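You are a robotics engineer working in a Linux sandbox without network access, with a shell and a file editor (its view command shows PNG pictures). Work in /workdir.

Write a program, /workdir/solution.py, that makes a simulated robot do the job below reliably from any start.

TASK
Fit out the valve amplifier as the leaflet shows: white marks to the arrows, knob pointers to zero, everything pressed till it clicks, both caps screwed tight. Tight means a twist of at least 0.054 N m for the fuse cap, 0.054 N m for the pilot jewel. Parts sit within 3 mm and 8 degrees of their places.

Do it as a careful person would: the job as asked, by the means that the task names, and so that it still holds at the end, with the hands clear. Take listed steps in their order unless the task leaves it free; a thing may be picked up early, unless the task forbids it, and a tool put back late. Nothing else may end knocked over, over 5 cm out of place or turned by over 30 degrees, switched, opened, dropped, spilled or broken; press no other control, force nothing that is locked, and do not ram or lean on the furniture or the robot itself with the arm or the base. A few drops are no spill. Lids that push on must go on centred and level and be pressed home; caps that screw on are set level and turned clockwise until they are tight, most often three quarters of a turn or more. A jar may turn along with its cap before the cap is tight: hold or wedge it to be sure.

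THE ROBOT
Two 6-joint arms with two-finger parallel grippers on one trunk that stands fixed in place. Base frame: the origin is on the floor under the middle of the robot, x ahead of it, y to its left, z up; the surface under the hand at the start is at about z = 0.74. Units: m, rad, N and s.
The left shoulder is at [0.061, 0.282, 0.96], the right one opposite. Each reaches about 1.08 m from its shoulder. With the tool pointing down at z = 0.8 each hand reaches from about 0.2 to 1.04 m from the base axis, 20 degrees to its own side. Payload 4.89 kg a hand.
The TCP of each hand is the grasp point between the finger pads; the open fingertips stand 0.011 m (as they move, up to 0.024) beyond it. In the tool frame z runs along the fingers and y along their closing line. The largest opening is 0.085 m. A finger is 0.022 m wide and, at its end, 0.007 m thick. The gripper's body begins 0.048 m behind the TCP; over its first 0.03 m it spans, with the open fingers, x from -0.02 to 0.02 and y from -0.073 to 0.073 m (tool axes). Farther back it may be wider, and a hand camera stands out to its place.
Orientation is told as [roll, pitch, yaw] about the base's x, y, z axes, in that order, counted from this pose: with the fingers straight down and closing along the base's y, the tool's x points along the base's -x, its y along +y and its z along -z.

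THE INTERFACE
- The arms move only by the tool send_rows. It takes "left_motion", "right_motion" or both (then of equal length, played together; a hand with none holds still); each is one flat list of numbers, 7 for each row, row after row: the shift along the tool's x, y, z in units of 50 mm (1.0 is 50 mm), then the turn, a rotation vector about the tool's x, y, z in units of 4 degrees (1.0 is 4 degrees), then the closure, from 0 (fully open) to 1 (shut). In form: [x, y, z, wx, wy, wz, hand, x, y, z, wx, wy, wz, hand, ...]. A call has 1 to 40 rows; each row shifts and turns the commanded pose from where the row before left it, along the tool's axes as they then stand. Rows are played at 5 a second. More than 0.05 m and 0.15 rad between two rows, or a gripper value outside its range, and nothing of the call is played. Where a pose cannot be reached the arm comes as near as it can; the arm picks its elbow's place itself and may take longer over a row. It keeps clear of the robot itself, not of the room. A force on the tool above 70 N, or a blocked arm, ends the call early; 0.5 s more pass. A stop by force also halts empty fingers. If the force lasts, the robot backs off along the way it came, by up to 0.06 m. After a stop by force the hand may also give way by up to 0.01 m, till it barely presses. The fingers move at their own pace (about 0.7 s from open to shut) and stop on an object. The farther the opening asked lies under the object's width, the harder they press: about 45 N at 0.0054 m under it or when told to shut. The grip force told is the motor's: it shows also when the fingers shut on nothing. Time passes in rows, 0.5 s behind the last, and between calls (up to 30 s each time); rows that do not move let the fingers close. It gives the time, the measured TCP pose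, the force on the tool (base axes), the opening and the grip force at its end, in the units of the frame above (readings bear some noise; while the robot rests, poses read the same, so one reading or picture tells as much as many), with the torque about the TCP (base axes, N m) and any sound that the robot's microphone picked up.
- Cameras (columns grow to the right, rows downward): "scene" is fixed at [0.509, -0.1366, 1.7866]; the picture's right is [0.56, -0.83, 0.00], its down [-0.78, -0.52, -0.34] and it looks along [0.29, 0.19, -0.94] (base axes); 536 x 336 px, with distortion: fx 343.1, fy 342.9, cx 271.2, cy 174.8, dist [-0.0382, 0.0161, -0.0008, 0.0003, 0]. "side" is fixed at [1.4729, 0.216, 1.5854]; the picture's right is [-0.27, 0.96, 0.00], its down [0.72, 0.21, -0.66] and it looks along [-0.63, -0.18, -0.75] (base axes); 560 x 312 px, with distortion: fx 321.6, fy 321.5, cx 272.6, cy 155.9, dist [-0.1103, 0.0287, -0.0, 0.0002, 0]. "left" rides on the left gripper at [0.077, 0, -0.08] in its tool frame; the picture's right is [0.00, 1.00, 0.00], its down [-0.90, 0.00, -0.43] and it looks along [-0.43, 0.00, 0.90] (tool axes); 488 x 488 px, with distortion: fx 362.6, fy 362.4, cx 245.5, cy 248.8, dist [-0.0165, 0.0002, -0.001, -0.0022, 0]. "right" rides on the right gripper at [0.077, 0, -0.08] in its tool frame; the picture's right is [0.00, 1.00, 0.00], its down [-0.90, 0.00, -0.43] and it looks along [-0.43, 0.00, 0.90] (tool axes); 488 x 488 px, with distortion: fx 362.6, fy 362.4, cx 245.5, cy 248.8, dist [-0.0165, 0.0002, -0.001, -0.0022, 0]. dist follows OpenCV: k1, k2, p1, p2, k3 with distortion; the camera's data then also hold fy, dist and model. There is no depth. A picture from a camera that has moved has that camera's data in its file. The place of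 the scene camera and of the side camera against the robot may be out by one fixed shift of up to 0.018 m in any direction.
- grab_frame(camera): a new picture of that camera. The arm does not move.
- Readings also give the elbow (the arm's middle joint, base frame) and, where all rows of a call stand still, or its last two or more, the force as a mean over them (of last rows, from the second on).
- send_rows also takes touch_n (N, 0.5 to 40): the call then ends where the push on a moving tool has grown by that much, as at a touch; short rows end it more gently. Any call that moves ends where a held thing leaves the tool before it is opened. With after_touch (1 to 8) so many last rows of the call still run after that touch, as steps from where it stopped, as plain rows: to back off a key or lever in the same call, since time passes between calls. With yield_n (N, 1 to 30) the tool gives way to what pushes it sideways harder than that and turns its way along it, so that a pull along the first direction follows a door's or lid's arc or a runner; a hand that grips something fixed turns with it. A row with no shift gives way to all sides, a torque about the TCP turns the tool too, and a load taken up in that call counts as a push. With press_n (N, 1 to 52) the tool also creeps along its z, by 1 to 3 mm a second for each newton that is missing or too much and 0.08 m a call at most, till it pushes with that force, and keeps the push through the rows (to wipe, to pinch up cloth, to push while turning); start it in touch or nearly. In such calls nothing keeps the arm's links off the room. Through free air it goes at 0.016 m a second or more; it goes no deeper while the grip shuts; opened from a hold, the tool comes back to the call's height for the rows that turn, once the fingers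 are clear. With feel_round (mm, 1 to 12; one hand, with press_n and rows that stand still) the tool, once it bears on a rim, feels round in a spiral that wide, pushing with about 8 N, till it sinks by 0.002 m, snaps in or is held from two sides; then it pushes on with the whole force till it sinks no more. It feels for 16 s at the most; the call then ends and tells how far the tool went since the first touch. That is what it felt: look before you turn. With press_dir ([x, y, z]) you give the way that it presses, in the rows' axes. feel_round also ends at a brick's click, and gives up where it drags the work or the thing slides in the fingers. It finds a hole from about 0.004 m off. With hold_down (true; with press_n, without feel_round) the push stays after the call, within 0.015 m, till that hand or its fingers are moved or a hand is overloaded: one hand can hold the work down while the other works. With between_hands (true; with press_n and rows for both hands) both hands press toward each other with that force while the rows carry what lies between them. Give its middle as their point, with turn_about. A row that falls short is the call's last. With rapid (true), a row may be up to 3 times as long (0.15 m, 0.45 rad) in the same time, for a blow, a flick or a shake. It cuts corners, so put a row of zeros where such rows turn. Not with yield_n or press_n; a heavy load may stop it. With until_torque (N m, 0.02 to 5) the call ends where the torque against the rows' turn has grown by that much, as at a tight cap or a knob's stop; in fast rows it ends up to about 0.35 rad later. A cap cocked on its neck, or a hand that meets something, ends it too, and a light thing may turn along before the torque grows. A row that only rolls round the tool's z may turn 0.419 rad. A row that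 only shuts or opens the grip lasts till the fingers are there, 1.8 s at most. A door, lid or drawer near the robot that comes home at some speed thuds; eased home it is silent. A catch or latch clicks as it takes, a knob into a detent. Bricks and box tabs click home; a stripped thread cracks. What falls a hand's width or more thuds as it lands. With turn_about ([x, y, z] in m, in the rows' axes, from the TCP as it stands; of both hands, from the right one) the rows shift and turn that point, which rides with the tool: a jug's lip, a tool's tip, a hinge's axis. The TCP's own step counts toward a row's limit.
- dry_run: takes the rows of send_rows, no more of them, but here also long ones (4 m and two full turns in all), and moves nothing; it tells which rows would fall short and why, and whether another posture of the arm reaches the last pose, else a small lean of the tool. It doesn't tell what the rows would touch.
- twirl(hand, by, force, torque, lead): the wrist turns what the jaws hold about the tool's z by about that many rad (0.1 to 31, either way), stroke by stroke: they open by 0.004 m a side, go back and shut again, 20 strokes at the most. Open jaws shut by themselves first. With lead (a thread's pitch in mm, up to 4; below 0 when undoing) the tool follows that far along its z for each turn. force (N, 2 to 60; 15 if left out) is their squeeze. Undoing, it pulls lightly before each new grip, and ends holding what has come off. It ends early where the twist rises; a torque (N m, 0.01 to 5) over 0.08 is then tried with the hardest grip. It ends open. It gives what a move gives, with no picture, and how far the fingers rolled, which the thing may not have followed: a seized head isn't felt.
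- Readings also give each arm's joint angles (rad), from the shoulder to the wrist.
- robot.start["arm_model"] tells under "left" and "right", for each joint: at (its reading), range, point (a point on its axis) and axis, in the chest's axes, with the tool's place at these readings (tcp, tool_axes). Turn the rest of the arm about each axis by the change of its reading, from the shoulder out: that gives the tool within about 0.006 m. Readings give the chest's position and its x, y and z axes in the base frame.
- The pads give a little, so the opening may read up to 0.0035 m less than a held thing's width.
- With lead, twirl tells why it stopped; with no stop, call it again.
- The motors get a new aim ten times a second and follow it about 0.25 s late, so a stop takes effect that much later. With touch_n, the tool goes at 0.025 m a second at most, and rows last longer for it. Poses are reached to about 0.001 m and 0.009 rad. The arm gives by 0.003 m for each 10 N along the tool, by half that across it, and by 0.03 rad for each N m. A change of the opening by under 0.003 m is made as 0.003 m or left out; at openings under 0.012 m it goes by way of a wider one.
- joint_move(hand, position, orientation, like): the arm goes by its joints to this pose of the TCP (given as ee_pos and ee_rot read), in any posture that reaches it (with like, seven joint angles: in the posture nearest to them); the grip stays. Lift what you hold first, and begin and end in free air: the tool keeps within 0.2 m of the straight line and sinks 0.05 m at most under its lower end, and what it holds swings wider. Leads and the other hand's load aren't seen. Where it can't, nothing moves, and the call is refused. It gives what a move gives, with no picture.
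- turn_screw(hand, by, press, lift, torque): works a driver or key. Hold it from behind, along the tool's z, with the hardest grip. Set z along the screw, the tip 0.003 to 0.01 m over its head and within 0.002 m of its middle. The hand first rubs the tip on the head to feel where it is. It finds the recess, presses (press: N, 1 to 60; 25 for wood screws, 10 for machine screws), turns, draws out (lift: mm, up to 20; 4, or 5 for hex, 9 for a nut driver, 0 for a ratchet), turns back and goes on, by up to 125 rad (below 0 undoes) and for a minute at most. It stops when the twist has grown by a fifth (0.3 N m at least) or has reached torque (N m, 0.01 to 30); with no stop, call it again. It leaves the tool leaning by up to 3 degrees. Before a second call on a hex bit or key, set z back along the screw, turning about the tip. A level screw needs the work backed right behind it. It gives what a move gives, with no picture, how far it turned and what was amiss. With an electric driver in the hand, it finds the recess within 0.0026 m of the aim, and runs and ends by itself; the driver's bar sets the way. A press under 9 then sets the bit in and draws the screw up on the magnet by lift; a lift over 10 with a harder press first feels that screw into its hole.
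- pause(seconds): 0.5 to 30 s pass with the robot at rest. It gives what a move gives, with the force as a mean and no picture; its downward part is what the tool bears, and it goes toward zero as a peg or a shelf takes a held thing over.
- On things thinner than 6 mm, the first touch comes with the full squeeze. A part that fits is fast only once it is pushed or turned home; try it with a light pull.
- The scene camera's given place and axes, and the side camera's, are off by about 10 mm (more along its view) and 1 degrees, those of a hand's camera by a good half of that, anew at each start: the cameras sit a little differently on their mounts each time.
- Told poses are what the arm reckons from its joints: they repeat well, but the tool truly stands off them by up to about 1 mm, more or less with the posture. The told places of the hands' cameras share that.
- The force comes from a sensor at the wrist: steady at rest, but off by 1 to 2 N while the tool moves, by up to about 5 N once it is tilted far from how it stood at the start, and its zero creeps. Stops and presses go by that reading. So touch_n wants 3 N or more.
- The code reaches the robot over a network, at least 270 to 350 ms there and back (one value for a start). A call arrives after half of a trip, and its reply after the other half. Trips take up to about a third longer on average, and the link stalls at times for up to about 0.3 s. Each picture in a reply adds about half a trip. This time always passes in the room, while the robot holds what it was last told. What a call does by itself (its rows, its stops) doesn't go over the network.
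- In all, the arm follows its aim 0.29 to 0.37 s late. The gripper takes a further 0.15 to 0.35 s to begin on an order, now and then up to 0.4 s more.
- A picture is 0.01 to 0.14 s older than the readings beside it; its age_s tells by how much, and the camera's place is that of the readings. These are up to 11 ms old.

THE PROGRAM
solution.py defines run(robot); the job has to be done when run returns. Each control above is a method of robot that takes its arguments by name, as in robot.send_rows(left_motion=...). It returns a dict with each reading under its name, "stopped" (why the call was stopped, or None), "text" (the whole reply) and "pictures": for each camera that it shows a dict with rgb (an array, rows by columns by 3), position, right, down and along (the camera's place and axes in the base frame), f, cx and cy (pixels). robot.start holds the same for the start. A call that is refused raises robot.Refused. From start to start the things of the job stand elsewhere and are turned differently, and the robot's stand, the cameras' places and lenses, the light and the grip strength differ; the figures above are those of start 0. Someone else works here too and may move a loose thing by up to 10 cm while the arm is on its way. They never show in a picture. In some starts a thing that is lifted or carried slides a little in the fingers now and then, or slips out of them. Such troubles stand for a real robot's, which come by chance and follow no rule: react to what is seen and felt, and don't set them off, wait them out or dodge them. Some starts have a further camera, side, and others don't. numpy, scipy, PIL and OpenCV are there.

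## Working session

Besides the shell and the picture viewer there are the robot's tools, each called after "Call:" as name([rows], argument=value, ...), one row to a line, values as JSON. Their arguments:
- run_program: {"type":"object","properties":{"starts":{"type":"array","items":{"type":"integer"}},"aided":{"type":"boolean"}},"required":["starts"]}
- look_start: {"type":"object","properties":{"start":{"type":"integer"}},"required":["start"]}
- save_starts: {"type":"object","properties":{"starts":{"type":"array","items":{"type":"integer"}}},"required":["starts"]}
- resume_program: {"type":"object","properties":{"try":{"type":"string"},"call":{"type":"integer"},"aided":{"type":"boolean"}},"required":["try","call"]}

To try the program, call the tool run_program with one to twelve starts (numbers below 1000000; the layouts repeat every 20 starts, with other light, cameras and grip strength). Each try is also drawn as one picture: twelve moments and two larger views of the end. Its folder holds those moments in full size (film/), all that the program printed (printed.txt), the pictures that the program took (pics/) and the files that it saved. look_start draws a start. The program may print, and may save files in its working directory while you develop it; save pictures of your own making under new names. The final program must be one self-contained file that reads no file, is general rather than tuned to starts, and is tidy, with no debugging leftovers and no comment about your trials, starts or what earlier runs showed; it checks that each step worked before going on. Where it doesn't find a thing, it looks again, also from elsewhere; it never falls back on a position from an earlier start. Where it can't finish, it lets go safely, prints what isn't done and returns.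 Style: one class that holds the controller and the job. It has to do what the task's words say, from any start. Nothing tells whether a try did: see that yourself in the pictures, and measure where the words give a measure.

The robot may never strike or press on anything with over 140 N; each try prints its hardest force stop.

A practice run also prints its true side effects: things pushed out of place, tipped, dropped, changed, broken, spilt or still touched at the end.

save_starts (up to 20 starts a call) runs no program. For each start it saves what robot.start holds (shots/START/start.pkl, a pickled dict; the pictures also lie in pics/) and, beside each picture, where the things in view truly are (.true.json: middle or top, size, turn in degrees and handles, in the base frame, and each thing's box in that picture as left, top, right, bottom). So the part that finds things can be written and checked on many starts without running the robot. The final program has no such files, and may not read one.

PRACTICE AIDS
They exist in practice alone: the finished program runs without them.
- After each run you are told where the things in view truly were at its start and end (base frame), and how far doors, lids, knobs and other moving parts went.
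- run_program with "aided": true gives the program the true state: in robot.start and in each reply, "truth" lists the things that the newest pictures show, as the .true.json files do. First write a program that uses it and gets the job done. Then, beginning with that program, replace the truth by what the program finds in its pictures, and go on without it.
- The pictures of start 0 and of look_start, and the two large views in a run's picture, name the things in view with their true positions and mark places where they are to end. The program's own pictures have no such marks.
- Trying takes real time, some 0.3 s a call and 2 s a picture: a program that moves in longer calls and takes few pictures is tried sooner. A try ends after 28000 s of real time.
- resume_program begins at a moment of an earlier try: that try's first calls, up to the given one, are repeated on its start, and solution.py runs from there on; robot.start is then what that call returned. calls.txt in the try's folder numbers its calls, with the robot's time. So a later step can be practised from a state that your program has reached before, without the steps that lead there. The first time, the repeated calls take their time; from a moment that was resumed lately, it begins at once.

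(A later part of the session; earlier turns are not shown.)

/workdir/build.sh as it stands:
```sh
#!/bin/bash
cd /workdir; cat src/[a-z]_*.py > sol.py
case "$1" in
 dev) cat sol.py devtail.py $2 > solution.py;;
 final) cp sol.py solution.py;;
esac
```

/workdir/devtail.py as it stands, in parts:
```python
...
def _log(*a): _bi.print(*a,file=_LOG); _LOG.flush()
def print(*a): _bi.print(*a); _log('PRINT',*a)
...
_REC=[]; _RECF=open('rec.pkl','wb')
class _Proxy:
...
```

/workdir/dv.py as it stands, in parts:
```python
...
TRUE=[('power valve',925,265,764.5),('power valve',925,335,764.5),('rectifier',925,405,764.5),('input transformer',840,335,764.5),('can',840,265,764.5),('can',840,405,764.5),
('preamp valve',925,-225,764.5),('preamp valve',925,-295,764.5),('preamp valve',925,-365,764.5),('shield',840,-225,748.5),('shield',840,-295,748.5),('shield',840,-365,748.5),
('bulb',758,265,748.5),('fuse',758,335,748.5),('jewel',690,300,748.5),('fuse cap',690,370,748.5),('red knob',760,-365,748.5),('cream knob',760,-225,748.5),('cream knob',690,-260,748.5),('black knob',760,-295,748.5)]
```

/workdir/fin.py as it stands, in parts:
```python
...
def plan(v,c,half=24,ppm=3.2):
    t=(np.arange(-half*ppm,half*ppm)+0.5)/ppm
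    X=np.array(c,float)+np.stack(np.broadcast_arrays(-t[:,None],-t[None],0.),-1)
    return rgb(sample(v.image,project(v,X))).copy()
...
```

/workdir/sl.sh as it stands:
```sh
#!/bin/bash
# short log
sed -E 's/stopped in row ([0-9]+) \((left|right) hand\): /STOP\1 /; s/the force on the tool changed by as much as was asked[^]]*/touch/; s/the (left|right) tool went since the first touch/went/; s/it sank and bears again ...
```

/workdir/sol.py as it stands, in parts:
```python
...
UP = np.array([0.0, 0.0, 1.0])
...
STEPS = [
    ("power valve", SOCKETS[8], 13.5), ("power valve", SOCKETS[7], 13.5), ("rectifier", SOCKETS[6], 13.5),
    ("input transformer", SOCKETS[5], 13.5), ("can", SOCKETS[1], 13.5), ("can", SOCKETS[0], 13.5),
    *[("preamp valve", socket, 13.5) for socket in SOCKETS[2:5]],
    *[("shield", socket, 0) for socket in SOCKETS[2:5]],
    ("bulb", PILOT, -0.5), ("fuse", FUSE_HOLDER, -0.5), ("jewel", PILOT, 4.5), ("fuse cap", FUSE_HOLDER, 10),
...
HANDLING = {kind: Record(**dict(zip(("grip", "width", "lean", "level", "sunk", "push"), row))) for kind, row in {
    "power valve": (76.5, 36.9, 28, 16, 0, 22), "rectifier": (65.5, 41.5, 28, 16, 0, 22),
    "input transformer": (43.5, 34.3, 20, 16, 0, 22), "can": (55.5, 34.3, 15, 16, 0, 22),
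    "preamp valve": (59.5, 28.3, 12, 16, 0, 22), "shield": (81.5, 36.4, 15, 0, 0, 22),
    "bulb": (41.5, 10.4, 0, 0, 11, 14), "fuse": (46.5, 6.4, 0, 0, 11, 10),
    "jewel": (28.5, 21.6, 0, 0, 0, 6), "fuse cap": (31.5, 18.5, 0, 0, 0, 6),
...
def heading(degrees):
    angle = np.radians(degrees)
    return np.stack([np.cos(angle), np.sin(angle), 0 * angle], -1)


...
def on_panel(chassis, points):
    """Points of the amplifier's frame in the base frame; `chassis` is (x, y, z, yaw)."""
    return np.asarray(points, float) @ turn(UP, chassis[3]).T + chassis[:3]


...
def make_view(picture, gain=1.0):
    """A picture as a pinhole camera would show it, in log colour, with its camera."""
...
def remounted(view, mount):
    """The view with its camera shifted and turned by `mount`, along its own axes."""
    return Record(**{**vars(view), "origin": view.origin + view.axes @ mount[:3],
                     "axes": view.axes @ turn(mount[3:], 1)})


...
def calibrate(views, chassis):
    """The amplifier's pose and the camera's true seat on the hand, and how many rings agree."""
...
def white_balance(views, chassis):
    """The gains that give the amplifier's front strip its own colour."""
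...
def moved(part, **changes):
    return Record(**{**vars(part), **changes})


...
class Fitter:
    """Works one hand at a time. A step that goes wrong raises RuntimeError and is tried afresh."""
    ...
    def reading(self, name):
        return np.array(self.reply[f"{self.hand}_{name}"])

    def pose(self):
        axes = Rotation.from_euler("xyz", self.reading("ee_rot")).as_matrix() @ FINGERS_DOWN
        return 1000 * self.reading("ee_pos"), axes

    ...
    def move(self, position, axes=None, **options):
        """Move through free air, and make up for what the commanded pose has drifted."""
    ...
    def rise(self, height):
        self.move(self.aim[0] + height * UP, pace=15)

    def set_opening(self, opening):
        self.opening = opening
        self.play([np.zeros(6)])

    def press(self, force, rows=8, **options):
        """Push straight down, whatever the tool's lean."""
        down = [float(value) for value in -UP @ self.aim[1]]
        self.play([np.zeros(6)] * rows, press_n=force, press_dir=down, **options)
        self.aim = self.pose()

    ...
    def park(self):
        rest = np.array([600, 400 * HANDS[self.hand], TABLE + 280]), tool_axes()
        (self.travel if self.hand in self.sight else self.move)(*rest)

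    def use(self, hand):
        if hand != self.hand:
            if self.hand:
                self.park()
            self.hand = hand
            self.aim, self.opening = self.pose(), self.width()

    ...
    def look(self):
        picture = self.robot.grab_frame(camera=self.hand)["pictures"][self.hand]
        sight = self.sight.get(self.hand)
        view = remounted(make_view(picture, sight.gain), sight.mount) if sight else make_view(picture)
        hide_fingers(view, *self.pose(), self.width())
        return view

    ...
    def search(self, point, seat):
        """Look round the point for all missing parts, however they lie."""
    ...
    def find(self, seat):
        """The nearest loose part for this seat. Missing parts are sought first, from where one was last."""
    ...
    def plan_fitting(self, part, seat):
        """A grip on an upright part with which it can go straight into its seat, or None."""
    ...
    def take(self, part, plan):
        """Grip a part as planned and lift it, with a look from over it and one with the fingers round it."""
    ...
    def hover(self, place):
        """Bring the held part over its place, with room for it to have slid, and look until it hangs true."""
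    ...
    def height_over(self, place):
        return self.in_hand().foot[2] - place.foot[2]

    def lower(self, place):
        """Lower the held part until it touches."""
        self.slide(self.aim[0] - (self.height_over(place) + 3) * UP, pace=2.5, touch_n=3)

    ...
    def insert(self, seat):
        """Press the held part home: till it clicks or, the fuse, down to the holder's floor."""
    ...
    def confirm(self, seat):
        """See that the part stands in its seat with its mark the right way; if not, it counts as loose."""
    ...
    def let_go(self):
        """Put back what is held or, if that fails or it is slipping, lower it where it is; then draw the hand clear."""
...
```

```bash
cd /workdir && cat > st1.py <<'E'
import glob,re,sys
import numpy as np
kind=sys.argv[1]
for f in sorted(glob.glob('runs/0[1-4]*/log.txt')):
    L=open(f).read().split('\n'); i=0; 
    for i,l in enumerate(L):
        m=re.match(r'HOVER <'+kind+r' \[([^\]]*)\]',l)
        if not m: continue
        foot=np.array(m.group(1).split(),float)
        if foot[2]<790: continue
        seq=[]
        for l2 in L[i+1:i+40]:
            if l2.startswith(('CONFIRMED','HOVER','PRINT','FIT')): break
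            if 'touch_n' in l2 or ('press_n' in l2 and "'press_n': 1}" not in l2):
                p=np.array(re.search(r'p=\[([^\]]*)\]',l2).group(1).split(),float); t=float(re.search(r't=(\d+)',l2).group(1))
                F=re.search(r'F=(\[[^\]]*\])',l2).group(1)
                seq.append(('fr' if 'feel' in l2 else 'pr' if 'press_n' in l2 else 'lo',p,t,'snap' in l2,re.sub(' +',' ',F)))
        if any(s[0]=='fr' for s in seq) or len(sys.argv)>2:
            e=seq[-1][1]
            print(f[5:-8],round(foot[1]),' | '.join(f"{k} {(p-e).round(1).tolist()} {t-seq[0][2]:.0f}s {F if k=='lo' else ''}{'*' if s else ''}" for k,p,t,s,F in seq))
        else: print('.',end='')
E
python st1.py shield
```

```text
013_start20 50 lo [-0.3, 1.3, 3.5] 0s [ 0.8 -0.7 -0.6] | fr [0.0, 0.0, 0.0] 9s *
013_start20 -10 lo [0.1, -2.6, 3.6] 0s [ 1.2 0.8 -0.8] | fr [-0.1, 0.9, 1.0] 18s  | pr [0.0, 0.0, 0.0] 20s *
013_start20 -70 lo [0.0, -0.1, 1.7] 0s [ 0.2 0. -0.1] | fr [-0.1, 0.5, 1.0] 17s  | pr [0.0, 0.0, 0.0] 20s *
013_start21 50 lo [-0.6, 0.1, 8.8] 0s [ 1.9 -0.8 -0.5] | fr [-0.4, -0.4, 1.2] 18s  | pr [0.0, 0.0, 0.0] 20s *
013_start21 -10 lo [-0.3, -0.3, 1.4] 0s [ 0.5 -0.1 0.5] | fr [0.6, 0.2, 0.8] 17s  | pr [0.0, 0.0, 0.0] 20s *
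013_start21 -70 lo [1.7, 0.2, 32.1] 0s [ 0.7 -0.2 0.9] | fr [0.0, 0.0, 0.0] 6s *
013_start22 49 lo [-0.1, -1.7, 13.4] 0s [ 0.4 0.5 -0.4] | fr [0.0, 0.0, 0.0] 12s *
013_start22 -11 lo [-2.1, -0.4, 31.9] 0s [ 0. 0.1 -0.5] | fr [-0.3, 0.4, 0.8] 20s  | pr [0.0, 0.0, 0.0] 22s *
013_start22 -71 lo [-1.8, -0.7, 7.6] 0s [ 0.2 -0.1 -0.5] | fr [-0.4, 0.7, 1.1] 18s  | pr [0.0, 0.0, 0.0] 21s *
013_start24 49 lo [0.0, 3.6, 11.3] 0s [ 1.3 0. -0.1] | fr [0.0, 0.0, 0.0] 13s *
013_start24 -11 lo [0.9, 1.1, 1.9] 0s [1.3 0.9 1.9] | fr [0.2, -0.8, 0.9] 18s  | pr [0.0, 0.0, 0.0] 20s *
013_start24 -71 lo [-0.4, 0.8, 2.0] 0s [0.4 0.3 2.4] | fr [0.0, 0.0, 0.0] 12s *
013_start25 50 lo [1.7, 2.2, 7.9] 0s [ 1. -1.3 -0.2] | fr [0.0, 0.0, 0.0] 9s *
013_start25 -10 lo [1.1, -0.3, 2.0] 0s [ 0.9 -1. 0.8] | fr [-1.0, 1.9, 1.7] 18s  | pr [0.0, 0.0, 0.0] 20s *
013_start25 -70 lo [0.7, 1.9, 1.6] 0s [ 2.5 -0.9 1.9] | fr [-0.1, -0.3, 1.3] 18s  | pr [0.0, 0.0, 0.0] 21s *
013_start26 50 lo [-0.4, 0.3, 13.3] 0s [-1.9 0.5 1. ] | fr [0.2, 0.1, 1.0] 18s  | pr [0.0, 0.0, 0.0] 21s *
013_start26 -10 lo [-0.6, -1.1, 12.8] 0s [-0.6 0.6 0.7] | fr [-0.6, 0.7, 0.9] 18s  | pr [0.0, 0.0, 0.0] 20s *
013_start26 -70 lo [-0.3, -1.2, 1.8] 0s [-1.1 0.7 1.9] | fr [0.0, 0.0, 0.0] 11s *
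013_start27 49 lo [0.2, 0.1, 12.4] 0s [0. 0.5 0.1] | fr [-0.7, 0.1, 1.0] 19s  | pr [0.0, 0.0, 0.0] 22s *
013_start27 -11 lo [0.5, -0.1, 2.2] 0s [-0.2 0.3 1.8] | fr [0.0, 0.0, 0.0] 11s *
013_start27 -71 lo [-1.9, 0.3, 13.5] 0s [ 1. -0.2 2. ] | fr [0.0, 0.0, 0.0] 5s *
013_start28 50 lo [-1.1, -0.6, 9.1] 0s [ 0.9 -0.8 -1.1] | fr [0.2, 0.9, 1.2] 18s  | pr [0.0, 0.0, 0.0] 20s *
013_start28 -10 lo [-1.2, -0.6, 6.4] 0s [ 1.4 -0.6 0.1] | fr [0.0, 0.0, 0.0] 10s *
013_start28 -70 lo [-0.7, -1.3, 2.3] 0s [ 0.8 -1.3 0.1] | fr [-0.1, 0.0, 1.2] 18s  | pr [0.0, 0.0, 0.0] 21s *
013_start29 50 lo [-1.3, 0.4, 11.0] 0s [ 1.2 1.7 -1.8] | fr [0.4, -0.7, 1.3] 18s  | pr [0.0, 0.0, 0.0] 21s *
013_start29 -10 lo [-0.6, -0.8, 25.3] 0s [ 0.4 0.8 -1.2] | fr [0.4, 0.4, 1.1] 19s  | pr [0.0, 0.0, 0.0] 21s *
013_start29 -70 lo [0.6, 0.6, 12.5] 0s [-0.2 0.8 -0.2] | fr [0.0, 0.0, 0.0] 12s *
013_start30 50 lo [2.7, -0.4, 1.3] 0s [-1.1 1.3 0.6] | fr [-0.4, -0.1, 1.2] 17s  | pr [0.0, 0.0, 0.0] 20s *
013_start30 -10 lo [-2.6, 0.2, 4.0] 0s [ 0.3 0.1 -1.5] | fr [0.0, 0.0, 0.0] 12s *
013_start30 -70 lo [-1.0, 1.1, 31.8] 0s [-0.2 0.9 1. ] | fr [0.0, 0.0, 0.0] 6s *
013_start31 50 lo [3.3, 0.5, 1.5] 0s [0.5 0. 1.2] | fr [-0.1, -0.2, 0.5] 18s  | pr [0.0, 0.0, 0.0] 21s *
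013_start31 -10 lo [-0.2, 0.9, 1.6] 0s [0.5 0.5 1.3] | fr [0.1, 0.1, 1.2] 18s  | pr [0.0, 0.0, 0.0] 20s *
013_start31 -70 lo [-1.3, -2.8, 1.9] 0s [ 0.6 -0.1 0.9] | fr [-0.2, 0.5, 1.0] 18s  | pr [0.0, 0.0, 0.0] 21s *
014_start4 50 lo [4.1, 2.1, 3.0] 0s [-0.2 0.3 -1.2] | fr [1.1, 1.2, -19.5] 11s * | lo [0.0, 0.0, 0.0] 18s [ 0.5 0.3 -0.8]
014_start4 50 lo [-0.9, 0.3, 1.3] 0s [ 0. -0.2 0.3] | fr [0.0, 0.0, 0.0] 18s 
014_start4 50 lo [1.7, -0.2, 1.5] 0s [ 0.3 -0.1 0.1] | fr [0.0, 0.0, 0.0] 18s 
014_start4 50 lo [1.1, 2.0, 81.1] 0s [ 0. -1. 0.7] | fr [-0.9, 0.4, 1.5] 22s  | pr [0.0, 0.0, 0.0] 25s *
..015_start0 -71 lo [-1.0, 0.8, 13.7] 0s [ 0.6 -0.3 1. ] | fr [0.0, 0.0, 0.0] 5s *
......015_start11 51 lo [-1.7, 2.9, 37.4] 0s [-0.6 0.5 -0.6] | fr [-0.4, -0.2, 0.3] 8s  | pr [-0.3, -0.1, 0.1] 10s  | pr [-0.1, -0.1, 0.1] 13s  | pr [0.0, 0.0, 0.0] 15s 
.....015_start2 49 lo [-0.5, -0.7, 10.6] 0s [-1.5 0.2 -0.6] | fr [0.0, 0.0, 0.0] 10s *
......................015_start9 -70 lo [-0.9, -2.1, 20.2] 0s [ 0.9 0.7 -0.6] | fr [0.0, 0.9, 1.4] 20s  | pr [0.0, 0.0, 0.0] 22s *
.016_start100 -10 lo [-0.1, -3.4, 11.5] 0s [ 0.6 0.7 -0.9] | fr [0.4, 0.2, 1.3] 19s  | pr [0.0, 0.0, 0.0] 21s *
016_start100 -70 lo [-0.2, 0.3, 13.4] 0s [ 0.9 0.3 -0.7] | fr [0.0, 0.0, 0.0] 13s *
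..016_start103 -70 lo [0.7, -0.9, 13.2] 0s [ 0.1 -0.8 -0.7] | fr [-0.2, 0.1, 0.9] 18s  | pr [0.0, 0.0, 0.0] 21s *
...016_start105 50 lo [0.3, -1.7, 9.3] 0s [ 1.5 0.3 -1.2] | fr [0.4, 1.5, 1.4] 18s  | pr [0.0, 0.0, 0.0] 20s *
016_start105 -10 lo [0.1, -1.3, 13.8] 0s [ 0.7 1.1 -0.7] | fr [0.0, 0.0, 0.0] 13s *
..016_start106 -10 lo [-0.1, -1.6, 8.8] 0s [-0.6 -0.2 -0.5] | fr [-0.3, 0.4, 1.5] 18s  | pr [0.0, 0.0, 0.0] 20s *
016_start106 -70 lo [-1.1, -0.5, 12.9] 0s [-0.9 0. -0.1] | fr [0.6, 0.0, 1.1] 18s  | pr [0.0, 0.0, 0.0] 21s *
...016_start108 49 lo [1.6, -0.5, 25.2] 0s [-0.6 -0.5 0.3] | fr [0.2, -0.2, 1.1] 19s  | pr [0.0, 0.0, 0.0] 22s *
....016_start110 -71 lo [1.3, -0.8, 20.6] 0s [ 0. -0.4 1.1] | fr [0.0, 0.0, 0.0] 13s *
016_start111 49 lo [1.2, -0.2, 31.7] 0s [0.4 0.4 0.4] | fr [0.0, 0.0, 0.0] 5s *
016_start111 -11 lo [0.6, -0.7, 10.3] 0s [-0.2 0.3 -0.5] | fr [0.3, 0.5, 1.0] 19s  | pr [0.0, 0.0, 0.0] 21s *
..017_start4 -10 lo [1.6, 0.3, 31.8] 0s [ 0.5 -0.4 1.3] | fr [0.0, 0.0, 0.0] 6s *
017_start4 -70 lo [2.8, 1.2, 14.0] 0s [ 0.2 -0.5 0. ] | fr [0.0, -0.4, 1.1] 18s  | pr [0.0, 0.0, 0.0] 21s *
......018_start2 -71 lo [-0.1, -1.6, 13.0] 0s [-1.5 0.1 -1.2] | fr [0.3, 0.8, 0.9] 18s  | pr [0.0, 0.0, 0.0] 21s *
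.....018_start6 -70 lo [-1.2, -0.5, 13.2] 0s [1. 0.7 0.1] | fr [0.0, -0.1, 1.2] 19s  | pr [0.0, 0.0, 0.0] 21s *
..018_start7 -11 lo [1.7, -0.9, 31.8] 0s [-0.2 -0.5 0.5] | fr [0.0, 0.0, 0.0] 7s *
018_start7 -71 lo [1.2, -1.1, 31.9] 0s [-0.2 -0.8 1.5] | fr [0.0, 0.0, 0.0] 5s *
019_start0 49 lo [0.7, -1.3, 6.0] 0s [ 0. 0.1 -0.3] | fr [0.3, 0.5, 1.2] 18s  | pr [0.0, 0.0, 0.0] 21s *
...019_start1 -10 lo [0.7, -0.9, 9.0] 0s [-0.9 0.5 0.5] | fr [0.0, 0.1, 1.1] 18s  | pr [0.0, 0.0, 0.0] 21s *
..019_start3 -11 lo [1.6, 0.0, 31.7] 0s [ 0.1 -0.6 0.3] | fr [0.0, 0.0, 0.0] 7s *
..019_start4 50 lo [-0.3, -1.0, 20.8] 0s [-0.9 -0.4 -0.7] | fr [0.0, 0.0, 0.0] 12s *
019_start4 -10 lo [-1.2, -0.9, 7.2] 0s [ 0.4 -0.4 -0.3] | fr [0.0, 0.0, 0.0] 12s *
..019_start8 51 lo [0.7, -0.9, 7.2] 0s [-0.7 0.5 -0.3] | fr [0.1, 0.3, 1.4] 18s  | pr [0.0, 0.0, 0.0] 21s *
019_start8 -9 lo [0.9, -0.3, 31.4] 0s [0.1 0.2 1.1] | fr [0.0, 0.0, 0.0] 7s *
.019_start8 -69 lo [2.0, -1.4, 6.2] 0s [-0.1 0.9 -0.3] | fr [-0.3, 0.2, 1.3] 18s  | pr [0.0, 0.0, 0.0] 21s *
019_start9 50 lo [1.7, 0.5, 31.1] 0s [0.6 0.3 0.5] | fr [0.0, 0.0, 0.0] 7s *
.019_start9 -70 lo [-0.7, -0.4, 25.8] 0s [-1. 0.2 -0.8] | fr [0.7, 0.2, 1.1] 19s  | pr [0.0, 0.0, 0.0] 22s *
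...021_start201 50 lo [-0.6, -3.3, 6.1] 0s [-0.2 0.7 -0.4] | fr [0.1, 0.3, 1.1] 18s  | pr [0.0, 0.0, 0.0] 20s *
.021_start201 -70 lo [0.5, 1.0, 12.3] 0s [-0.6 0.1 -0.8] | fr [0.2, -0.3, 1.2] 19s  | pr [0.0, 0.0, 0.0] 21s *
.....021_start203 -70 lo [1.7, -0.6, 9.1] 0s [-0.3 1. -1.1] | fr [-0.2, -0.1, 1.1] 18s  | pr [0.0, 0.0, 0.0] 21s *
021_start204 49 lo [-1.6, 0.9, 15.7] 0s [-0.6 -0.3 0.7] | fr [1.1, -0.8, 0.9] 19s  | pr [0.0, 0.0, 0.0] 21s *
.021_start204 -71 lo [2.8, -0.3, 32.0] 0s [ 0. -0.3 1.1] | fr [0.0, 0.0, 0.0] 7s *
021_start205 48 lo [-0.9, -0.5, 11.6] 0s [ 0.6 0.6 -0.4] | fr [0.5, 0.2, 1.3] 18s  | pr [0.0, 0.0, 0.0] 21s *
021_start205 -12 lo [1.0, 1.8, 13.3] 0s [0.2 0. 0.1] | fr [0.5, -0.3, 1.3] 18s  | pr [0.0, 0.0, 0.0] 21s *
021_start205 -72 lo [0.7, -0.2, 13.6] 0s [ 0.6 -0.2 -0.1] | fr [0.3, 0.3, 0.7] 18s  | pr [0.0, 0.0, 0.0] 20s *
021_start206 49 lo [1.4, -0.5, 13.7] 0s [-0.4 0.3 2. ] | fr [0.0, 0.0, 0.0] 6s *
021_start206 -11 lo [1.1, -0.6, 12.6] 0s [-0.4 0.6 1.4] | fr [-0.7, 0.4, 1.4] 18s  | pr [0.0, 0.0, 0.0] 21s *
021_start206 -71 lo [-1.0, -0.6, 13.5] 0s [-0.3 0.1 1.5] | fr [0.6, 0.0, 1.0] 19s  | pr [0.0, 0.0, 0.0] 21s *
021_start207 50 lo [1.4, -0.4, 17.0] 0s [-0.8 0.7 -0.5] | fr [-0.3, 0.1, 1.5] 18s  | pr [0.0, 0.0, 0.0] 21s *
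021_start207 -10 lo [-0.1, -2.7, 7.9] 0s [ 0.1 1.5 -0.5] | fr [0.0, 0.0, 0.0] 10s *
.023_start0 49 lo [0.3, 0.1, 8.1] 0s [ 0.2 -0.6 -0.4] | fr [0.8, -0.5, 1.1] 18s  | pr [0.0, 0.0, 0.0] 21s *
.023_start0 -71 lo [3.0, 1.1, 10.4] 0s [-0.7 0.3 -0.8] | fr [0.0, 0.0, 0.0] 10s *
.023_start10 50 lo [-2.4, -2.4, 14.1] 0s [ 0.8 2.1 -0.1] | fr [0.0, 0.0, 0.0] 12s *
023_start10 -10 lo [0.1, -1.7, 13.2] 0s [0.1 1.7 0.4] | fr [0.0, 0.0, 0.0] 12s *
023_start10 -70 lo [1.7, -0.9, 32.2] 0s [0.5 1.5 1.5] | fr [-0.2, -0.6, 1.1] 20s  | pr [0.0, 0.0, 0.0] 22s *
...023_start12 49 lo [1.8, -0.2, 12.8] 0s [-1.1 0. 1.9] | fr [0.5, -0.2, 1.0] 18s  | pr [0.0, 0.0, 0.0] 21s *
...023_start20 50 lo [-0.2, -1.2, 25.5] 0s [ 0.4 1.7 -1.7] | fr [0.0, 0.0, 0.0] 12s *
.023_start20 -70 lo [-1.5, -0.7, 17.8] 0s [ 1.6 1.2 -1.9] | fr [0.0, 0.0, 0.0] 14s *
.023_start4 50 lo [2.1, -0.5, 32.0] 0s [ 0.6 -0.3 1. ] | fr [0.0, 0.0, 0.0] 6s *
.023_start4 -70 lo [-1.0, -0.7, 8.7] 0s [ 0.8 -0.1 -0.2] | fr [0.4, 0.7, 0.8] 18s  | pr [0.0, 0.0, 0.0] 21s *
.023_start8 51 lo [-0.8, -1.0, 12.3] 0s [-0.5 -0.8 0.7] | fr [0.0, 0.5, 0.8] 19s  | pr [0.0, 0.0, 0.0] 21s *
.023_start8 -69 lo [0.6, -0.6, 17.9] 0s [-1.2 1.5 -0.2] | fr [0.0, 0.0, 0.0] 12s *
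024_start0 49 lo [0.5, -1.5, 9.1] 0s [-1.2 -0.6 -0.1] | fr [0.4, -0.1, 1.2] 18s  | pr [0.0, 0.0, 0.0] 21s *
.024_start0 -71 lo [-1.7, -0.5, 13.7] 0s [ 0.5 -0.3 1.3] | fr [0.0, 0.0, 0.0] 5s *
..024_start10 -10 lo [0.9, -0.5, 26.1] 0s [ 2. 1.1 -0.2] | fr [-0.5, 0.4, 0.7] 19s  | pr [0.0, 0.0, 0.0] 22s *
.024_start11 51 lo [-1.3, -2.8, 9.7] 0s [ 0.3 1. -0.9] | fr [0.0, 0.0, 0.0] 11s *
....024_start12 -11 lo [3.8, 1.5, 9.9] 0s [-1.5 -0.5 1.6] | fr [0.0, 0.0, 0.0] 8s *
024_start12 -71 lo [3.9, 0.7, 9.7] 0s [-1.2 -0.9 1.7] | fr [0.0, 0.0, 0.0] 8s *
....024_start4 50 lo [0.5, -1.5, 8.7] 0s [-0.1 0.2 0.1] | fr [0.7, 0.2, 1.4] 18s  | pr [0.0, 0.0, 0.0] 20s *
..024_start5 -70 lo [0.5, 0.6, 12.9] 0s [ 0.5 0.7 -0.2] | fr [0.0, 0.0, 0.0] 14s *
024_start8 51 lo [2.3, -1.7, 9.0] 0s [-0.5 0.5 -0.6] | fr [-0.4, -0.2, 1.3] 18s  | pr [0.0, 0.0, 0.0] 21s *
024_start8 -9 lo [0.5, -1.4, 10.7] 0s [ 0. 0.1 -0.3] | fr [-0.1, 0.6, 1.1] 18s  | pr [0.0, 0.0, 0.0] 21s *
....027_start405 50 lo [-0.6, -1.6, 12.6] 0s [ 0.2 0.4 -0.8] | fr [0.2, 0.1, 1.3] 18s  | pr [0.0, 0.0, 0.0] 21s *
027_start405 -10 lo [-1.4, -0.7, 13.9] 0s [0.2 0.2 0.3] | fr [0.0, -0.3, 1.6] 18s  | pr [0.0, 0.0, 0.0] 21s *
027_start405 -70 lo [-0.2, -1.6, 9.6] 0s [-1.4 -0.3 -0.2] | fr [0.0, 0.0, 0.0] 12s *
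........
```

```bash
cd /workdir && cat > mk703.py <<'E'
from dv import *
import json,glob,pickle,zlib,base64
def load(n):
    f=glob.glob(f'runs/041_start703/pics/{n:03d}_*.json')[0]
    c=json.load(open(f)); c['rgb']=cv2.imread(f[:-4]+'png')[...,::-1]; return make_view(c)
V=[load(n) for n in (6,10,12,15,17,20)]
ch,mount,ag=calibrate(V,np.array([837,20,797.5,0.])); gain=white_balance([remounted(v,mount) for v in V],ch)
arms=pickle.load(open('shots/0/start.pkl','rb'))['arm_model']
open('h703.py','w').write(f'''
import base64 as _b, zlib as _z
def _setup(robot):
    global _F
    robot.start.setdefault("arm_model",_pickle.loads(_z.decompress(_b.b64decode({base64.b64encode(zlib.compress(pickle.dumps(arms)))!r}))))
    F=_F=Fitter(_Proxy(robot)); F.use("right")
    F.sight["right"]=Record(chassis=np.array({ch.tolist()}),mount=np.array({np.array(mount).tolist()}),gain=np.array({np.array(gain).tolist()},np.float32))
    for kind,place,h in STEPS[:9]:
        F.fitted.append(Record(kind=kind,foot=on_panel(F.chassis,(*place,h)),axis=UP,sunk=0,mark=None))
    F.loose=[Record(kind=k,foot=np.array([x,y-1,z]),axis=UP,sunk=HANDLING[k].sunk,mark=None) for k,x,y,z in {TRUE[9:]}]
    F.stands=[moved(p) for p in F.loose]
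    return F
def _yaw(F,seat):
    F.look(); T=_REC[-1][2]["truth"]
    t=min((t for t in T if "preamp" in t["name"]),key=lambda t:abs(t["centre"][1]*1000-seat.foot[1]))
    return t["yaw"]+90,t["tilt"]
''')
print(gain)
E
python mk703.py; grep -n grab runs/041_start703/calls.txt | sed -n '74,82p'; cat > exp1.py <<'E'

def run(robot):
    F=_setup(robot); rng=np.random.default_rng(1)
    try:
      for kind,place,h in STEPS[9:12]:
        seat=Record(kind=kind,foot=on_panel(F.chassis,(*place,h)),axis=UP,sunk=0,mark=None)
        part=F.find(seat); plan=F.plan_fitting(part,seat); F.take(part,plan); F.hover(plan.place); top,axes=F.aim
        _log("EXP start",_yaw(F,seat))
        for k in range(7):
            off=heading(rng.uniform(0,360))*(0,1,1.5,2,2,2.5,0)[k]
            F.move(top+off,axes); F.lower(seat); hs=[F.height_over(seat)]
            if k<6: F.press(6); hs.append(F.height_over(seat))
            t=F.reply["clock"]
            if k==6 or hs[-1]>4.5: F.press(8,feel_round=3); hs.append(F.height_over(seat))
            t=F.reply["clock"]-t; f=F.reading("wrist_force"); d=F.pose()[0]-top
            F.press(1,rows=4); F.move(np.r_[F.aim[0][:2],top[2]],pace=15)
            _log("EXP",off[:2],np.array(hs),f"{t:.0f}s",f,d[:2],_yaw(F,seat),F.clicked)
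        F.insert(plan.place); F.fitted.append(F.confirm(seat)); _log("EXP end",_yaw(F,seat)); F.clicked=False
    except Exception: print(_tb.format_exc()[-500:])
    F.let_go(); F.park()
E
./build.sh dev "h703.py exp1.py"; python -c "import solution"
```

```text
[0.9  0.92 0.91]
279:279 537.3 s grab_frame
282:282 541.5 s grab_frame
290:290 556.1 s grab_frame
293:293 559.3 s grab_frame
302:302 574.8 s grab_frame
308:308 583.6 s grab_frame
311:311 587.7 s grab_frame
317:317 597.1 s grab_frame
327:327 630.3 s grab_frame
```

Call:
resume_program(try="runs/041_start703", call=327, aided=true)

```text
start 703: the program ran to its end; ended at 1263 s after 245 calls; force stops 0; side effects: none; picture: runs/042_start703/film.png
truly, at the start (base frame, m): mains fuse middle [0.758, 0.335, 0.765], turned -90.0 degrees; rectifier valve middle [0.925, 0.405, 0.802], turned -75.0 degrees; power valve middle [0.925, 0.265, 0.802], turned -75.0 degrees; power valve middle [0.925, 0.335, 0.802], turned -89.0 degrees; can capacitor middle [0.84, 0.265, 0.787], turned -101.0 degrees; can capacitor middle [0.84, 0.405, 0.787], turned -112.0 degrees; input transformer middle [0.84, 0.335, 0.78], turned -96.0 degrees; preamp valve middle [0.925, -0.225, 0.791], turned -95.0 degrees; preamp valve middle [0.925, -0.295, 0.791], turned -113.0 degrees; preamp valve middle [0.925, -0.365, 0.791], turned -113.0 degrees; valve shield middle [0.84, -0.225, 0.791], turned -90.0 degrees; valve shield middle [0.84, -0.295, 0.791], turned -90.0 degrees; valve shield middle [0.84, -0.365, 0.791], turned -90.0 degrees; pilot bulb middle [0.758, 0.265, 0.763], turned -90.0 degrees; fuse cap middle [0.69, 0.37, 0.762], turned -90.0 degrees; pilot jewel middle [0.69, 0.3, 0.764],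 turned -90.0 degrees
truly, at the end (base frame, m): mains fuse middle [0.758, 0.335, 0.765], turned -90.0 degrees; rectifier valve middle [0.917, 0.075, 0.848], turned -90.0 degrees; power valve middle [0.917, -0.05, 0.849], turned -90.0 degrees; power valve middle [0.917, 0.012, 0.848], turned -89.0 degrees; can capacitor middle [0.838, 0.11, 0.833], turned -90.0 degrees; can capacitor middle [0.838, 0.17, 0.834], turned -88.0 degrees; input transformer middle [0.837, -0.13, 0.827], turned -89.0 degrees; preamp valve middle [0.836, 0.05, 0.838], turned -89.0 degrees; preamp valve middle [0.837, -0.01, 0.837], turned -90.0 degrees; preamp valve middle [0.837, -0.07, 0.837], turned -87.0 degrees; valve shield middle [0.837, 0.05, 0.84], turned -90.0 degrees; valve shield middle [0.837, -0.01, 0.84], turned -90.0 degrees; valve shield middle [0.837, -0.07, 0.84], turned -90.0 degrees; pilot bulb middle [0.758, 0.265, 0.763], turned -90.0 degrees; fuse cap middle [0.69, 0.37, 0.762], turned -90.0 degrees; pilot jewel middle [0.69, 0.3, 0.764], turned -90.0 degrees
```

```bash
cd /workdir && grep -E "^(EXP|PRINT)" $(ls -d runs/*_start703 | tail -1)/log.txt | ./sl.sh
```

```text
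EXP start (0.0, 2)
EXP [-0. -0.] [12.7 12.7 0.5] 5s [-0.4 0.1 1.7] [-0.7 -1.2] (0.0, 1) False
EXP [1. -0.3] [31.6 31.4 0.5] 7s [-0.1 0. 1.5] [0.3 -0.9] (0.0, 0) False
EXP [0.9 1.2] [29.2 29.1 11.3] 5s [-0.3 -0.1 1.2] [0.8 -0.2] (0.0, 0) False
EXP [1.9 -0.6] [28.7 28.6 -1.8] 6s [0.2 0. 1.6] [0.1 -0.3] (0.0, 0) False
EXP [-0.8 1.9] [28.9 28.8 -1.6] 6s [-0.3 -0.5 1.2] [1.3 0.1] (0.0, 0) False
EXP [-2.2 1.2] [28.7 28.6 -1.7] 6s [-0.2 -0.4 1.6] [0.6 -0.3] (0.0, 0) False
EXP [0. -0.] [-1.6 -1.7] 18s [1.2 -0.7 8.1] [0.3 1.6] (1.0, 3) False
EXP end (1.0, 2)
EXP start (1.0, 0)
EXP [-0. 0.] [0.5 0.4] 0s [-3.5 -1.1 7.4] [1. 0.1] (1.0, 0) False
EXP [-1. -0.3] [0.8 0.7] 0s [-1.1 -0.2 5.1] [0.2 0.3] (1.0, 0) False
EXP [1.5 0.3] [24.2 5.1 0.1] 18s [3.3 -1.2 7.5] [-0.4 0.4] (1.0, 1) False
EXP [0. -2.] [11.2 1.8] 0s [1.5 3.3 0.6] [1.4 -1.5] (-1.0, 1) False
EXP [-1.9 -0.5] [31.1 30.9 0.4] 6s [0.7 -0.3 2.5] [2. -1.7] (-1.0, 1) False
EXP [-1.2 2.2] [31. 30.9 0.3] 6s [0. -0.9 1.6] [0. 0.1] (-1.0, 1) False
EXP [0. -0.] [0.5 0. ] 18s [-5.6 -3.7 7.4] [2.3 1. ] (0.0, 1) False
EXP end (0.0, 1)
EXP start (-1.0, 1)
EXP [-0. 0.] [12.2 0.3] 0s [-3.2 -1.9 7.2] [1.3 0.7] (0.0, 1) False
EXP [-1. 0.3] [0.6 0.4] 0s [-0.7 -0.7 5.6] [0.8 0.5] (0.0, 1) False
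EXP [1. 1.1] [11.6 0.2] 0s [-1.9 -1.1 5.5] [1.6 0.6] (0.0, 1) False
EXP [-1.6 1.1] [31.2 31.1 0.4] 4s [-0.3 -0.7 1.4] [0.5 1. ] (1.0, 1) False
EXP [0.6 1.9] [12.2 0.9] 0s [-0.9 -1. 0.1] [1.7 1.2] (1.0, 1) False
EXP [-0.2 2.5] [31. 31. 0.6] 6s [0. -0.4 2.4] [2. 0.4] (2.0, 1) False
EXP [0. -0.] [0.7 -0.1] 18s [7.3 -2.2 7.7] [-1.7 0. ] (3.0, 2) False
EXP end (3.0, 0)
```

```bash
cd /workdir && cat > exp2.py <<'E'

def run(robot):
    _log("EXP",[l for l in robot.start["text"].split("\n") if l.startswith(("stop","heard","right_ee","right_wrist","right_torque"))])
    F=_setup(robot); F.opening=0
    seat=Record(kind="shield",foot=on_panel(F.chassis,(*STEPS[10][1],0)),axis=UP,sunk=0,mark=None)
    def tell():
        y=_yaw(F,seat); t=min((t for t in _REC[-1][2]["truth"] if "shield" in t["name"]),key=lambda t:abs(t["centre"][1]*1000-seat.foot[1]))
        _log("EXP",y,t["centre"],t["tilt"],t["yaw"])
    tell(); F.press(22,feel_round=3); tell()
    for f in (22,26,29): F.press(f); tell()
    F.press(1,rows=4); tell(); F.set_opening(44); tell(); F.rise(35); tell()
E
./build.sh dev "h703.py exp2.py"; python -c "import solution"
```

```text
(no output)
```

Call:
resume_program(try="runs/041_start703", call=370, aided=true)

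```text
start 703: the program ran to its end; ended at 729 s after 16 calls; force stops 0; side effects: none; picture: runs/043_start703/film.png
truly, at the start (base frame, m): mains fuse middle [0.758, 0.335, 0.765], turned -90.0 degrees; rectifier valve middle [0.925, 0.405, 0.802], turned -75.0 degrees; power valve middle [0.925, 0.265, 0.802], turned -75.0 degrees; power valve middle [0.925, 0.335, 0.802], turned -89.0 degrees; can capacitor middle [0.84, 0.265, 0.787], turned -101.0 degrees; can capacitor middle [0.84, 0.405, 0.787], turned -112.0 degrees; input transformer middle [0.84, 0.335, 0.78], turned -96.0 degrees; preamp valve middle [0.925, -0.225, 0.791], turned -95.0 degrees; preamp valve middle [0.925, -0.295, 0.791], turned -113.0 degrees; preamp valve middle [0.925, -0.365, 0.791], turned -113.0 degrees; valve shield middle [0.84, -0.225, 0.791], turned -90.0 degrees; valve shield middle [0.84, -0.295, 0.791], turned -90.0 degrees; valve shield middle [0.84, -0.365, 0.791], turned -90.0 degrees; pilot bulb middle [0.758, 0.265, 0.763], turned -90.0 degrees; fuse cap middle [0.69, 0.37, 0.762], turned -90.0 degrees; pilot jewel middle [0.69, 0.3, 0.764], turned -90.0 degrees
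truly, at the end (base frame, m): mains fuse middle [0.758, 0.335, 0.765], turned -90.0 degrees; rectifier valve middle [0.917, 0.075, 0.848], turned -90.0 degrees; power valve middle [0.918, -0.05, 0.849], turned -90.0 degrees; power valve middle [0.917, 0.012, 0.848], turned -89.0 degrees; can capacitor middle [0.837, 0.11, 0.833], turned -90.0 degrees; can capacitor middle [0.838, 0.17, 0.834], turned -88.0 degrees; input transformer middle [0.837, -0.13, 0.827], turned -89.0 degrees; preamp valve middle [0.837, 0.05, 0.838], turned -90.0 degrees; preamp valve middle [0.837, -0.01, 0.837], turned -89.0 degrees; preamp valve middle [0.838, -0.07, 0.837], turned -90.0 degrees; valve shield middle [0.837, 0.05, 0.84], turned -90.0 degrees; valve shield middle [0.837, -0.01, 0.84], turned -90.0 degrees; valve shield middle [0.84, -0.365, 0.791], turned -90.0 degrees; pilot bulb middle [0.758, 0.265, 0.763], turned -90.0 degrees; fuse cap middle [0.69, 0.37, 0.762], turned -90.0 degrees; pilot jewel middle [0.69, 0.3, 0.764], turned -90.0 degrees
```

```bash
cd /workdir && cat $(ls -d runs/*_start703 | tail -1)/log.txt | ./sl.sh 330
```

```text
EXP ['right_ee_pos: [0.8378, -0.0084, 0.9161]', 'right_ee_rot: [-0.028, -0.253, 0.003]', 'right_wrist_force: [0.1, -0.5, 0.9]', 'right_torque: [0.04, 0.02, 0.04]', "STOP26 touch]
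EXP (1.0, 0) [0.838, -0.009, 0.871] 1 -90.0
 2 t=712 r 8 {'pn': 22, 'fr': 3} p=[836.4 -8.9 884.4] r=[-1.5 -14.5 0.2] F=[0.4 -1.8 0.9] Tz=0.04 w=36.4 ['went: [-0.0014, -0.0007, -0.0314]', 'heard: snap', 'STOP8 sank']
EXP (1.0, 0) [0.837, -0.01, 0.84] 1 -90.0
 4 t=714 r 8 {'pn': 22} p=[836.5 -8.8 884.4] r=[-1.5 -14.7 0.3] F=[-5.4 -4. 21.7] Tz=0.06 w=36.4 
EXP (1.0, 0) [0.837, -0.01, 0.84] 1 -90.0
 6 t=718 r 8 {'pn': 26} p=[836.4 -8.8 884.3] r=[-1.5 -14.9 0.4] F=[-3.4 -4.4 27. ] Tz=0.16 w=36.4 
EXP (1.0, 0) [0.837, -0.01, 0.84] 1 -90.0
 8 t=720 r 8 {'pn': 29} p=[836.5 -8.8 884.2] r=[-1.4 -15.1 0.4] F=[-3.9 -4.6 29.9] Tz=0.2 w=36.4 
EXP (1.0, 0) [0.837, -0.01, 0.84] 1 -90.0
 10 t=723 r 4 {'pn': 1} p=[836.6 -8.8 884.2] r=[-1.4 -15. 0.4] F=[-0.3 -1.7 2.8] Tz=0.18 w=36.4 
EXP (1.0, 0) [0.837, -0.01, 0.84] 1 -90.0
 12 t=725 r 1 p=[836.9 -8.6 883.9] r=[-1.9 -14.4 0.4] F=[0.4 -0.5 0.2] Tz=0.05 w=44.4 
EXP (1.0, 0) [0.837, -0.01, 0.84] 0 -90.0
 14 t=727 r 3 p=[836.8 -8.7 919.3] r=[-1.9 -14.4 0.4] F=[0.2 -0.4 -0.3] Tz=0.02 w=44.4 
 15 t=728 r 1 p=[836.9 -8.7 919. ] r=[-1.4 -15. 0.3] F=[0.1 -0.4 -0.1] Tz=0.0 w=44.4 
EXP (1.0, 0) [0.837, -0.01, 0.84] 0 -90.0
```

```bash
cd /workdir && sed -i 's/tell(); F.press(22,feel_round=3); tell()/tell()/' exp2.py && sed -i 's/l.startswith(("stop",/l.startswith(("the ","stop",/' exp2.py && ./build.sh dev "h703.py exp2.py"; python -c "import solution"; sed -n 368,379p runs/041_start703/calls.txt | tr '\n' ';'
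```

```text
368 697.5 s grab_frame;369 699.0 s send_rows;370 706.0 s send_rows;371 716.8 s send_rows;372 719.3 s send_rows;373 721.8 s send_rows;374 724.3 s send_rows;375 726.1 s send_rows;376 728.5 s send_rows;377 730.0 s send_rows;378 731.1 s send_rows;379 731.4 s grab_frame;
```

Call:
resume_program(try="runs/041_start703", call=371, aided=true)

```text
start 703: the program ran to its end; ended at 728 s after 13 calls; force stops 0; side effects: none; picture: runs/044_start703/film.png
truly, at the start (base frame, m): mains fuse middle [0.758, 0.335, 0.765], turned -90.0 degrees; rectifier valve middle [0.925, 0.405, 0.802], turned -75.0 degrees; power valve middle [0.925, 0.265, 0.802], turned -75.0 degrees; power valve middle [0.925, 0.335, 0.802], turned -89.0 degrees; can capacitor middle [0.84, 0.265, 0.787], turned -101.0 degrees; can capacitor middle [0.84, 0.405, 0.787], turned -112.0 degrees; input transformer middle [0.84, 0.335, 0.78], turned -96.0 degrees; preamp valve middle [0.925, -0.225, 0.791], turned -95.0 degrees; preamp valve middle [0.925, -0.295, 0.791], turned -113.0 degrees; preamp valve middle [0.925, -0.365, 0.791], turned -113.0 degrees; valve shield middle [0.84, -0.225, 0.791], turned -90.0 degrees; valve shield middle [0.84, -0.295, 0.791], turned -90.0 degrees; valve shield middle [0.84, -0.365, 0.791], turned -90.0 degrees; pilot bulb middle [0.758, 0.265, 0.763], turned -90.0 degrees; fuse cap middle [0.69, 0.37, 0.762], turned -90.0 degrees; pilot jewel middle [0.69, 0.3, 0.764], turned -90.0 degrees
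truly, at the end (base frame, m): mains fuse middle [0.758, 0.335, 0.765], turned -90.0 degrees; rectifier valve middle [0.916, 0.075, 0.848], turned -90.0 degrees; power valve middle [0.917, -0.05, 0.849], turned -90.0 degrees; power valve middle [0.916, 0.012, 0.848], turned -89.0 degrees; can capacitor middle [0.837, 0.11, 0.833], turned -90.0 degrees; can capacitor middle [0.838, 0.17, 0.834], turned -88.0 degrees; input transformer middle [0.837, -0.13, 0.827], turned -89.0 degrees; preamp valve middle [0.837, 0.05, 0.838], turned -90.0 degrees; preamp valve middle [0.837, -0.01, 0.837], turned -89.0 degrees; preamp valve middle [0.837, -0.071, 0.837], turned -90.0 degrees; valve shield middle [0.837, 0.05, 0.84], turned -90.0 degrees; valve shield middle [0.837, -0.01, 0.84], turned -90.0 degrees; valve shield middle [0.84, -0.365, 0.791], turned -90.0 degrees; pilot bulb middle [0.758, 0.265, 0.763], turned -90.0 degrees; fuse cap middle [0.69, 0.37, 0.762], turned -90.0 degrees; pilot jewel middle [0.69, 0.3, 0.764], turned -90.0 degrees
```

```bash
cd /workdir && cat $(ls -d runs/*_start703 | tail -1)/log.txt | ./sl.sh 400
```

```text
EXP ['right_ee_pos: [0.8375, -0.0103, 0.8807]', 'right_ee_rot: [-0.004, -0.243, -0.003]', 'right_wrist_force: [1.6, 0.0, 1.5]', 'right_torque: [-0.02, 0.21, 0.0]', 'went: [-0.0001, -0.0021, -0.0352]', 'heard: snap', 'STOP8 sank; the commanded pose is now the measured one']
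EXP (1.0, 0) [0.837, -0.01, 0.84] 0 -90.0
 2 t=715 r 8 {'pn': 22} p=[837.5 -10.3 880.6] r=[-0.1 -14.3 -0.1] F=[-1.4 -1.7 20.9] Tz=0.04 w=36.4 
EXP (1.0, 0) [0.837, -0.01, 0.84] 0 -90.0
 4 t=718 r 8 {'pn': 26} p=[837.5 -10.2 880.5] r=[-0.1 -14.4 -0.1] F=[-2.5 -2.3 25.7] Tz=0.04 w=36.4 
EXP (1.0, 0) [0.837, -0.01, 0.84] 0 -90.0
 6 t=721 r 8 {'pn': 29} p=[837.8 -10.2 880.4] r=[-0.1 -14.6 -0.1] F=[-2.7 -2.5 28.3] Tz=0.02 w=36.4 
EXP (1.0, 0) [0.837, -0.01, 0.84] 0 -90.0
 8 t=723 r 4 {'pn': 1} p=[837.8 -10.3 880.4] r=[-0.1 -14.6 -0.2] F=[3.3 -0.2 0.7] Tz=0.03 w=36.4 
EXP (1.0, 0) [0.837, -0.01, 0.84] 0 -90.0
 10 t=726 r 1 p=[837.9 -10.3 880.4] r=[0. -14.1 -0.1] F=[0.1 -0.2 0. ] Tz=0.0 w=44.4 
EXP (1.0, 0) [0.837, -0.01, 0.84] 0 -90.0
 12 t=728 r 3 p=[837.2 -10.4 915.7] r=[0. -14.1 -0.1] F=[0.2 -0.2 0.2] Tz=0.01 w=44.4 
EXP (1.0, 0) [0.837, -0.01, 0.84] 0 -90.0
```

```bash
cd /workdir && for k in "power valve" rectifier "input transformer" can "preamp valve" bulb fuse "red knob" "cream knob" "black knob"; do python st1.py "$k" all | sed 's/^\.*//' | grep -E "^0(19|2[0-9]|3[0-9])" > o1.txt; echo "== $k: $(wc -l < o1.txt) total, $(grep -c ' fr ' o1.txt) felt"; grep ' fr ' o1.txt | tail -4 | cut -c1-170; done
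```

```text
== power valve: 0 total, 0 felt
== rectifier: 0 total, 0 felt
== input transformer: 0 total, 0 felt
== can: 0 total, 0 felt
== preamp valve: 0 total, 0 felt
== bulb: 0 total, 0 felt
== fuse: 0 total, 0 felt
== red knob: 0 total, 0 felt
== cream knob: 0 total, 0 felt
== black knob: 0 total, 0 feltTraceback (most recent call last):
  File "/workdir/st1.py", line 19, in <module>
    e=seq[-1][1]
      ~~~^^^^
IndexError: list index out of range
Traceback (most recent call last):
  File "/workdir/st1.py", line 19, in <module>
    e=seq[-1][1]
      ~~~^^^^
IndexError: list index out of range
Traceback (most recent call last):
  File "/workdir/st1.py", line 19, in <module>
    e=seq[-1][1]
      ~~~^^^^
IndexError: list index out of range
Traceback (most recent call last):
  File "/workdir/st1.py", line 19, in <module>
    e=seq[-1][1]
      ~~~^^^^
IndexError: list index out of range
Traceback (most recent call last):
  File "/workdir/st1.py", line 19, in <module>
    e=seq[-1][1]
      ~~~^^^^
IndexError: list index out of range
Traceback (most recent call last):
  File "/workdir/st1.py", line 19, in <module>
    e=seq[-1][1]
      ~~~^^^^
IndexError: list index out of range
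Traceback (most recent call last):
  File "/workdir/st1.py", line 19, in <module>
    e=seq[-1][1]
      ~~~^^^^
IndexError: list index out of range
Traceback (most recent call last):
  File "/workdir/st1.py", line 19, in <module>
    e=seq[-1][1]
      ~~~^^^^
IndexError: list index out of range
Traceback (most recent call last):
  File "/workdir/st1.py", line 19, in <module>
    e=seq[-1][1]
      ~~~^^^^
IndexError: list index out of range
Traceback (most recent call last):
  File "/workdir/st1.py", line 19, in <module>
    e=seq[-1][1]
      ~~~^^^^
IndexError: list index out of range
```

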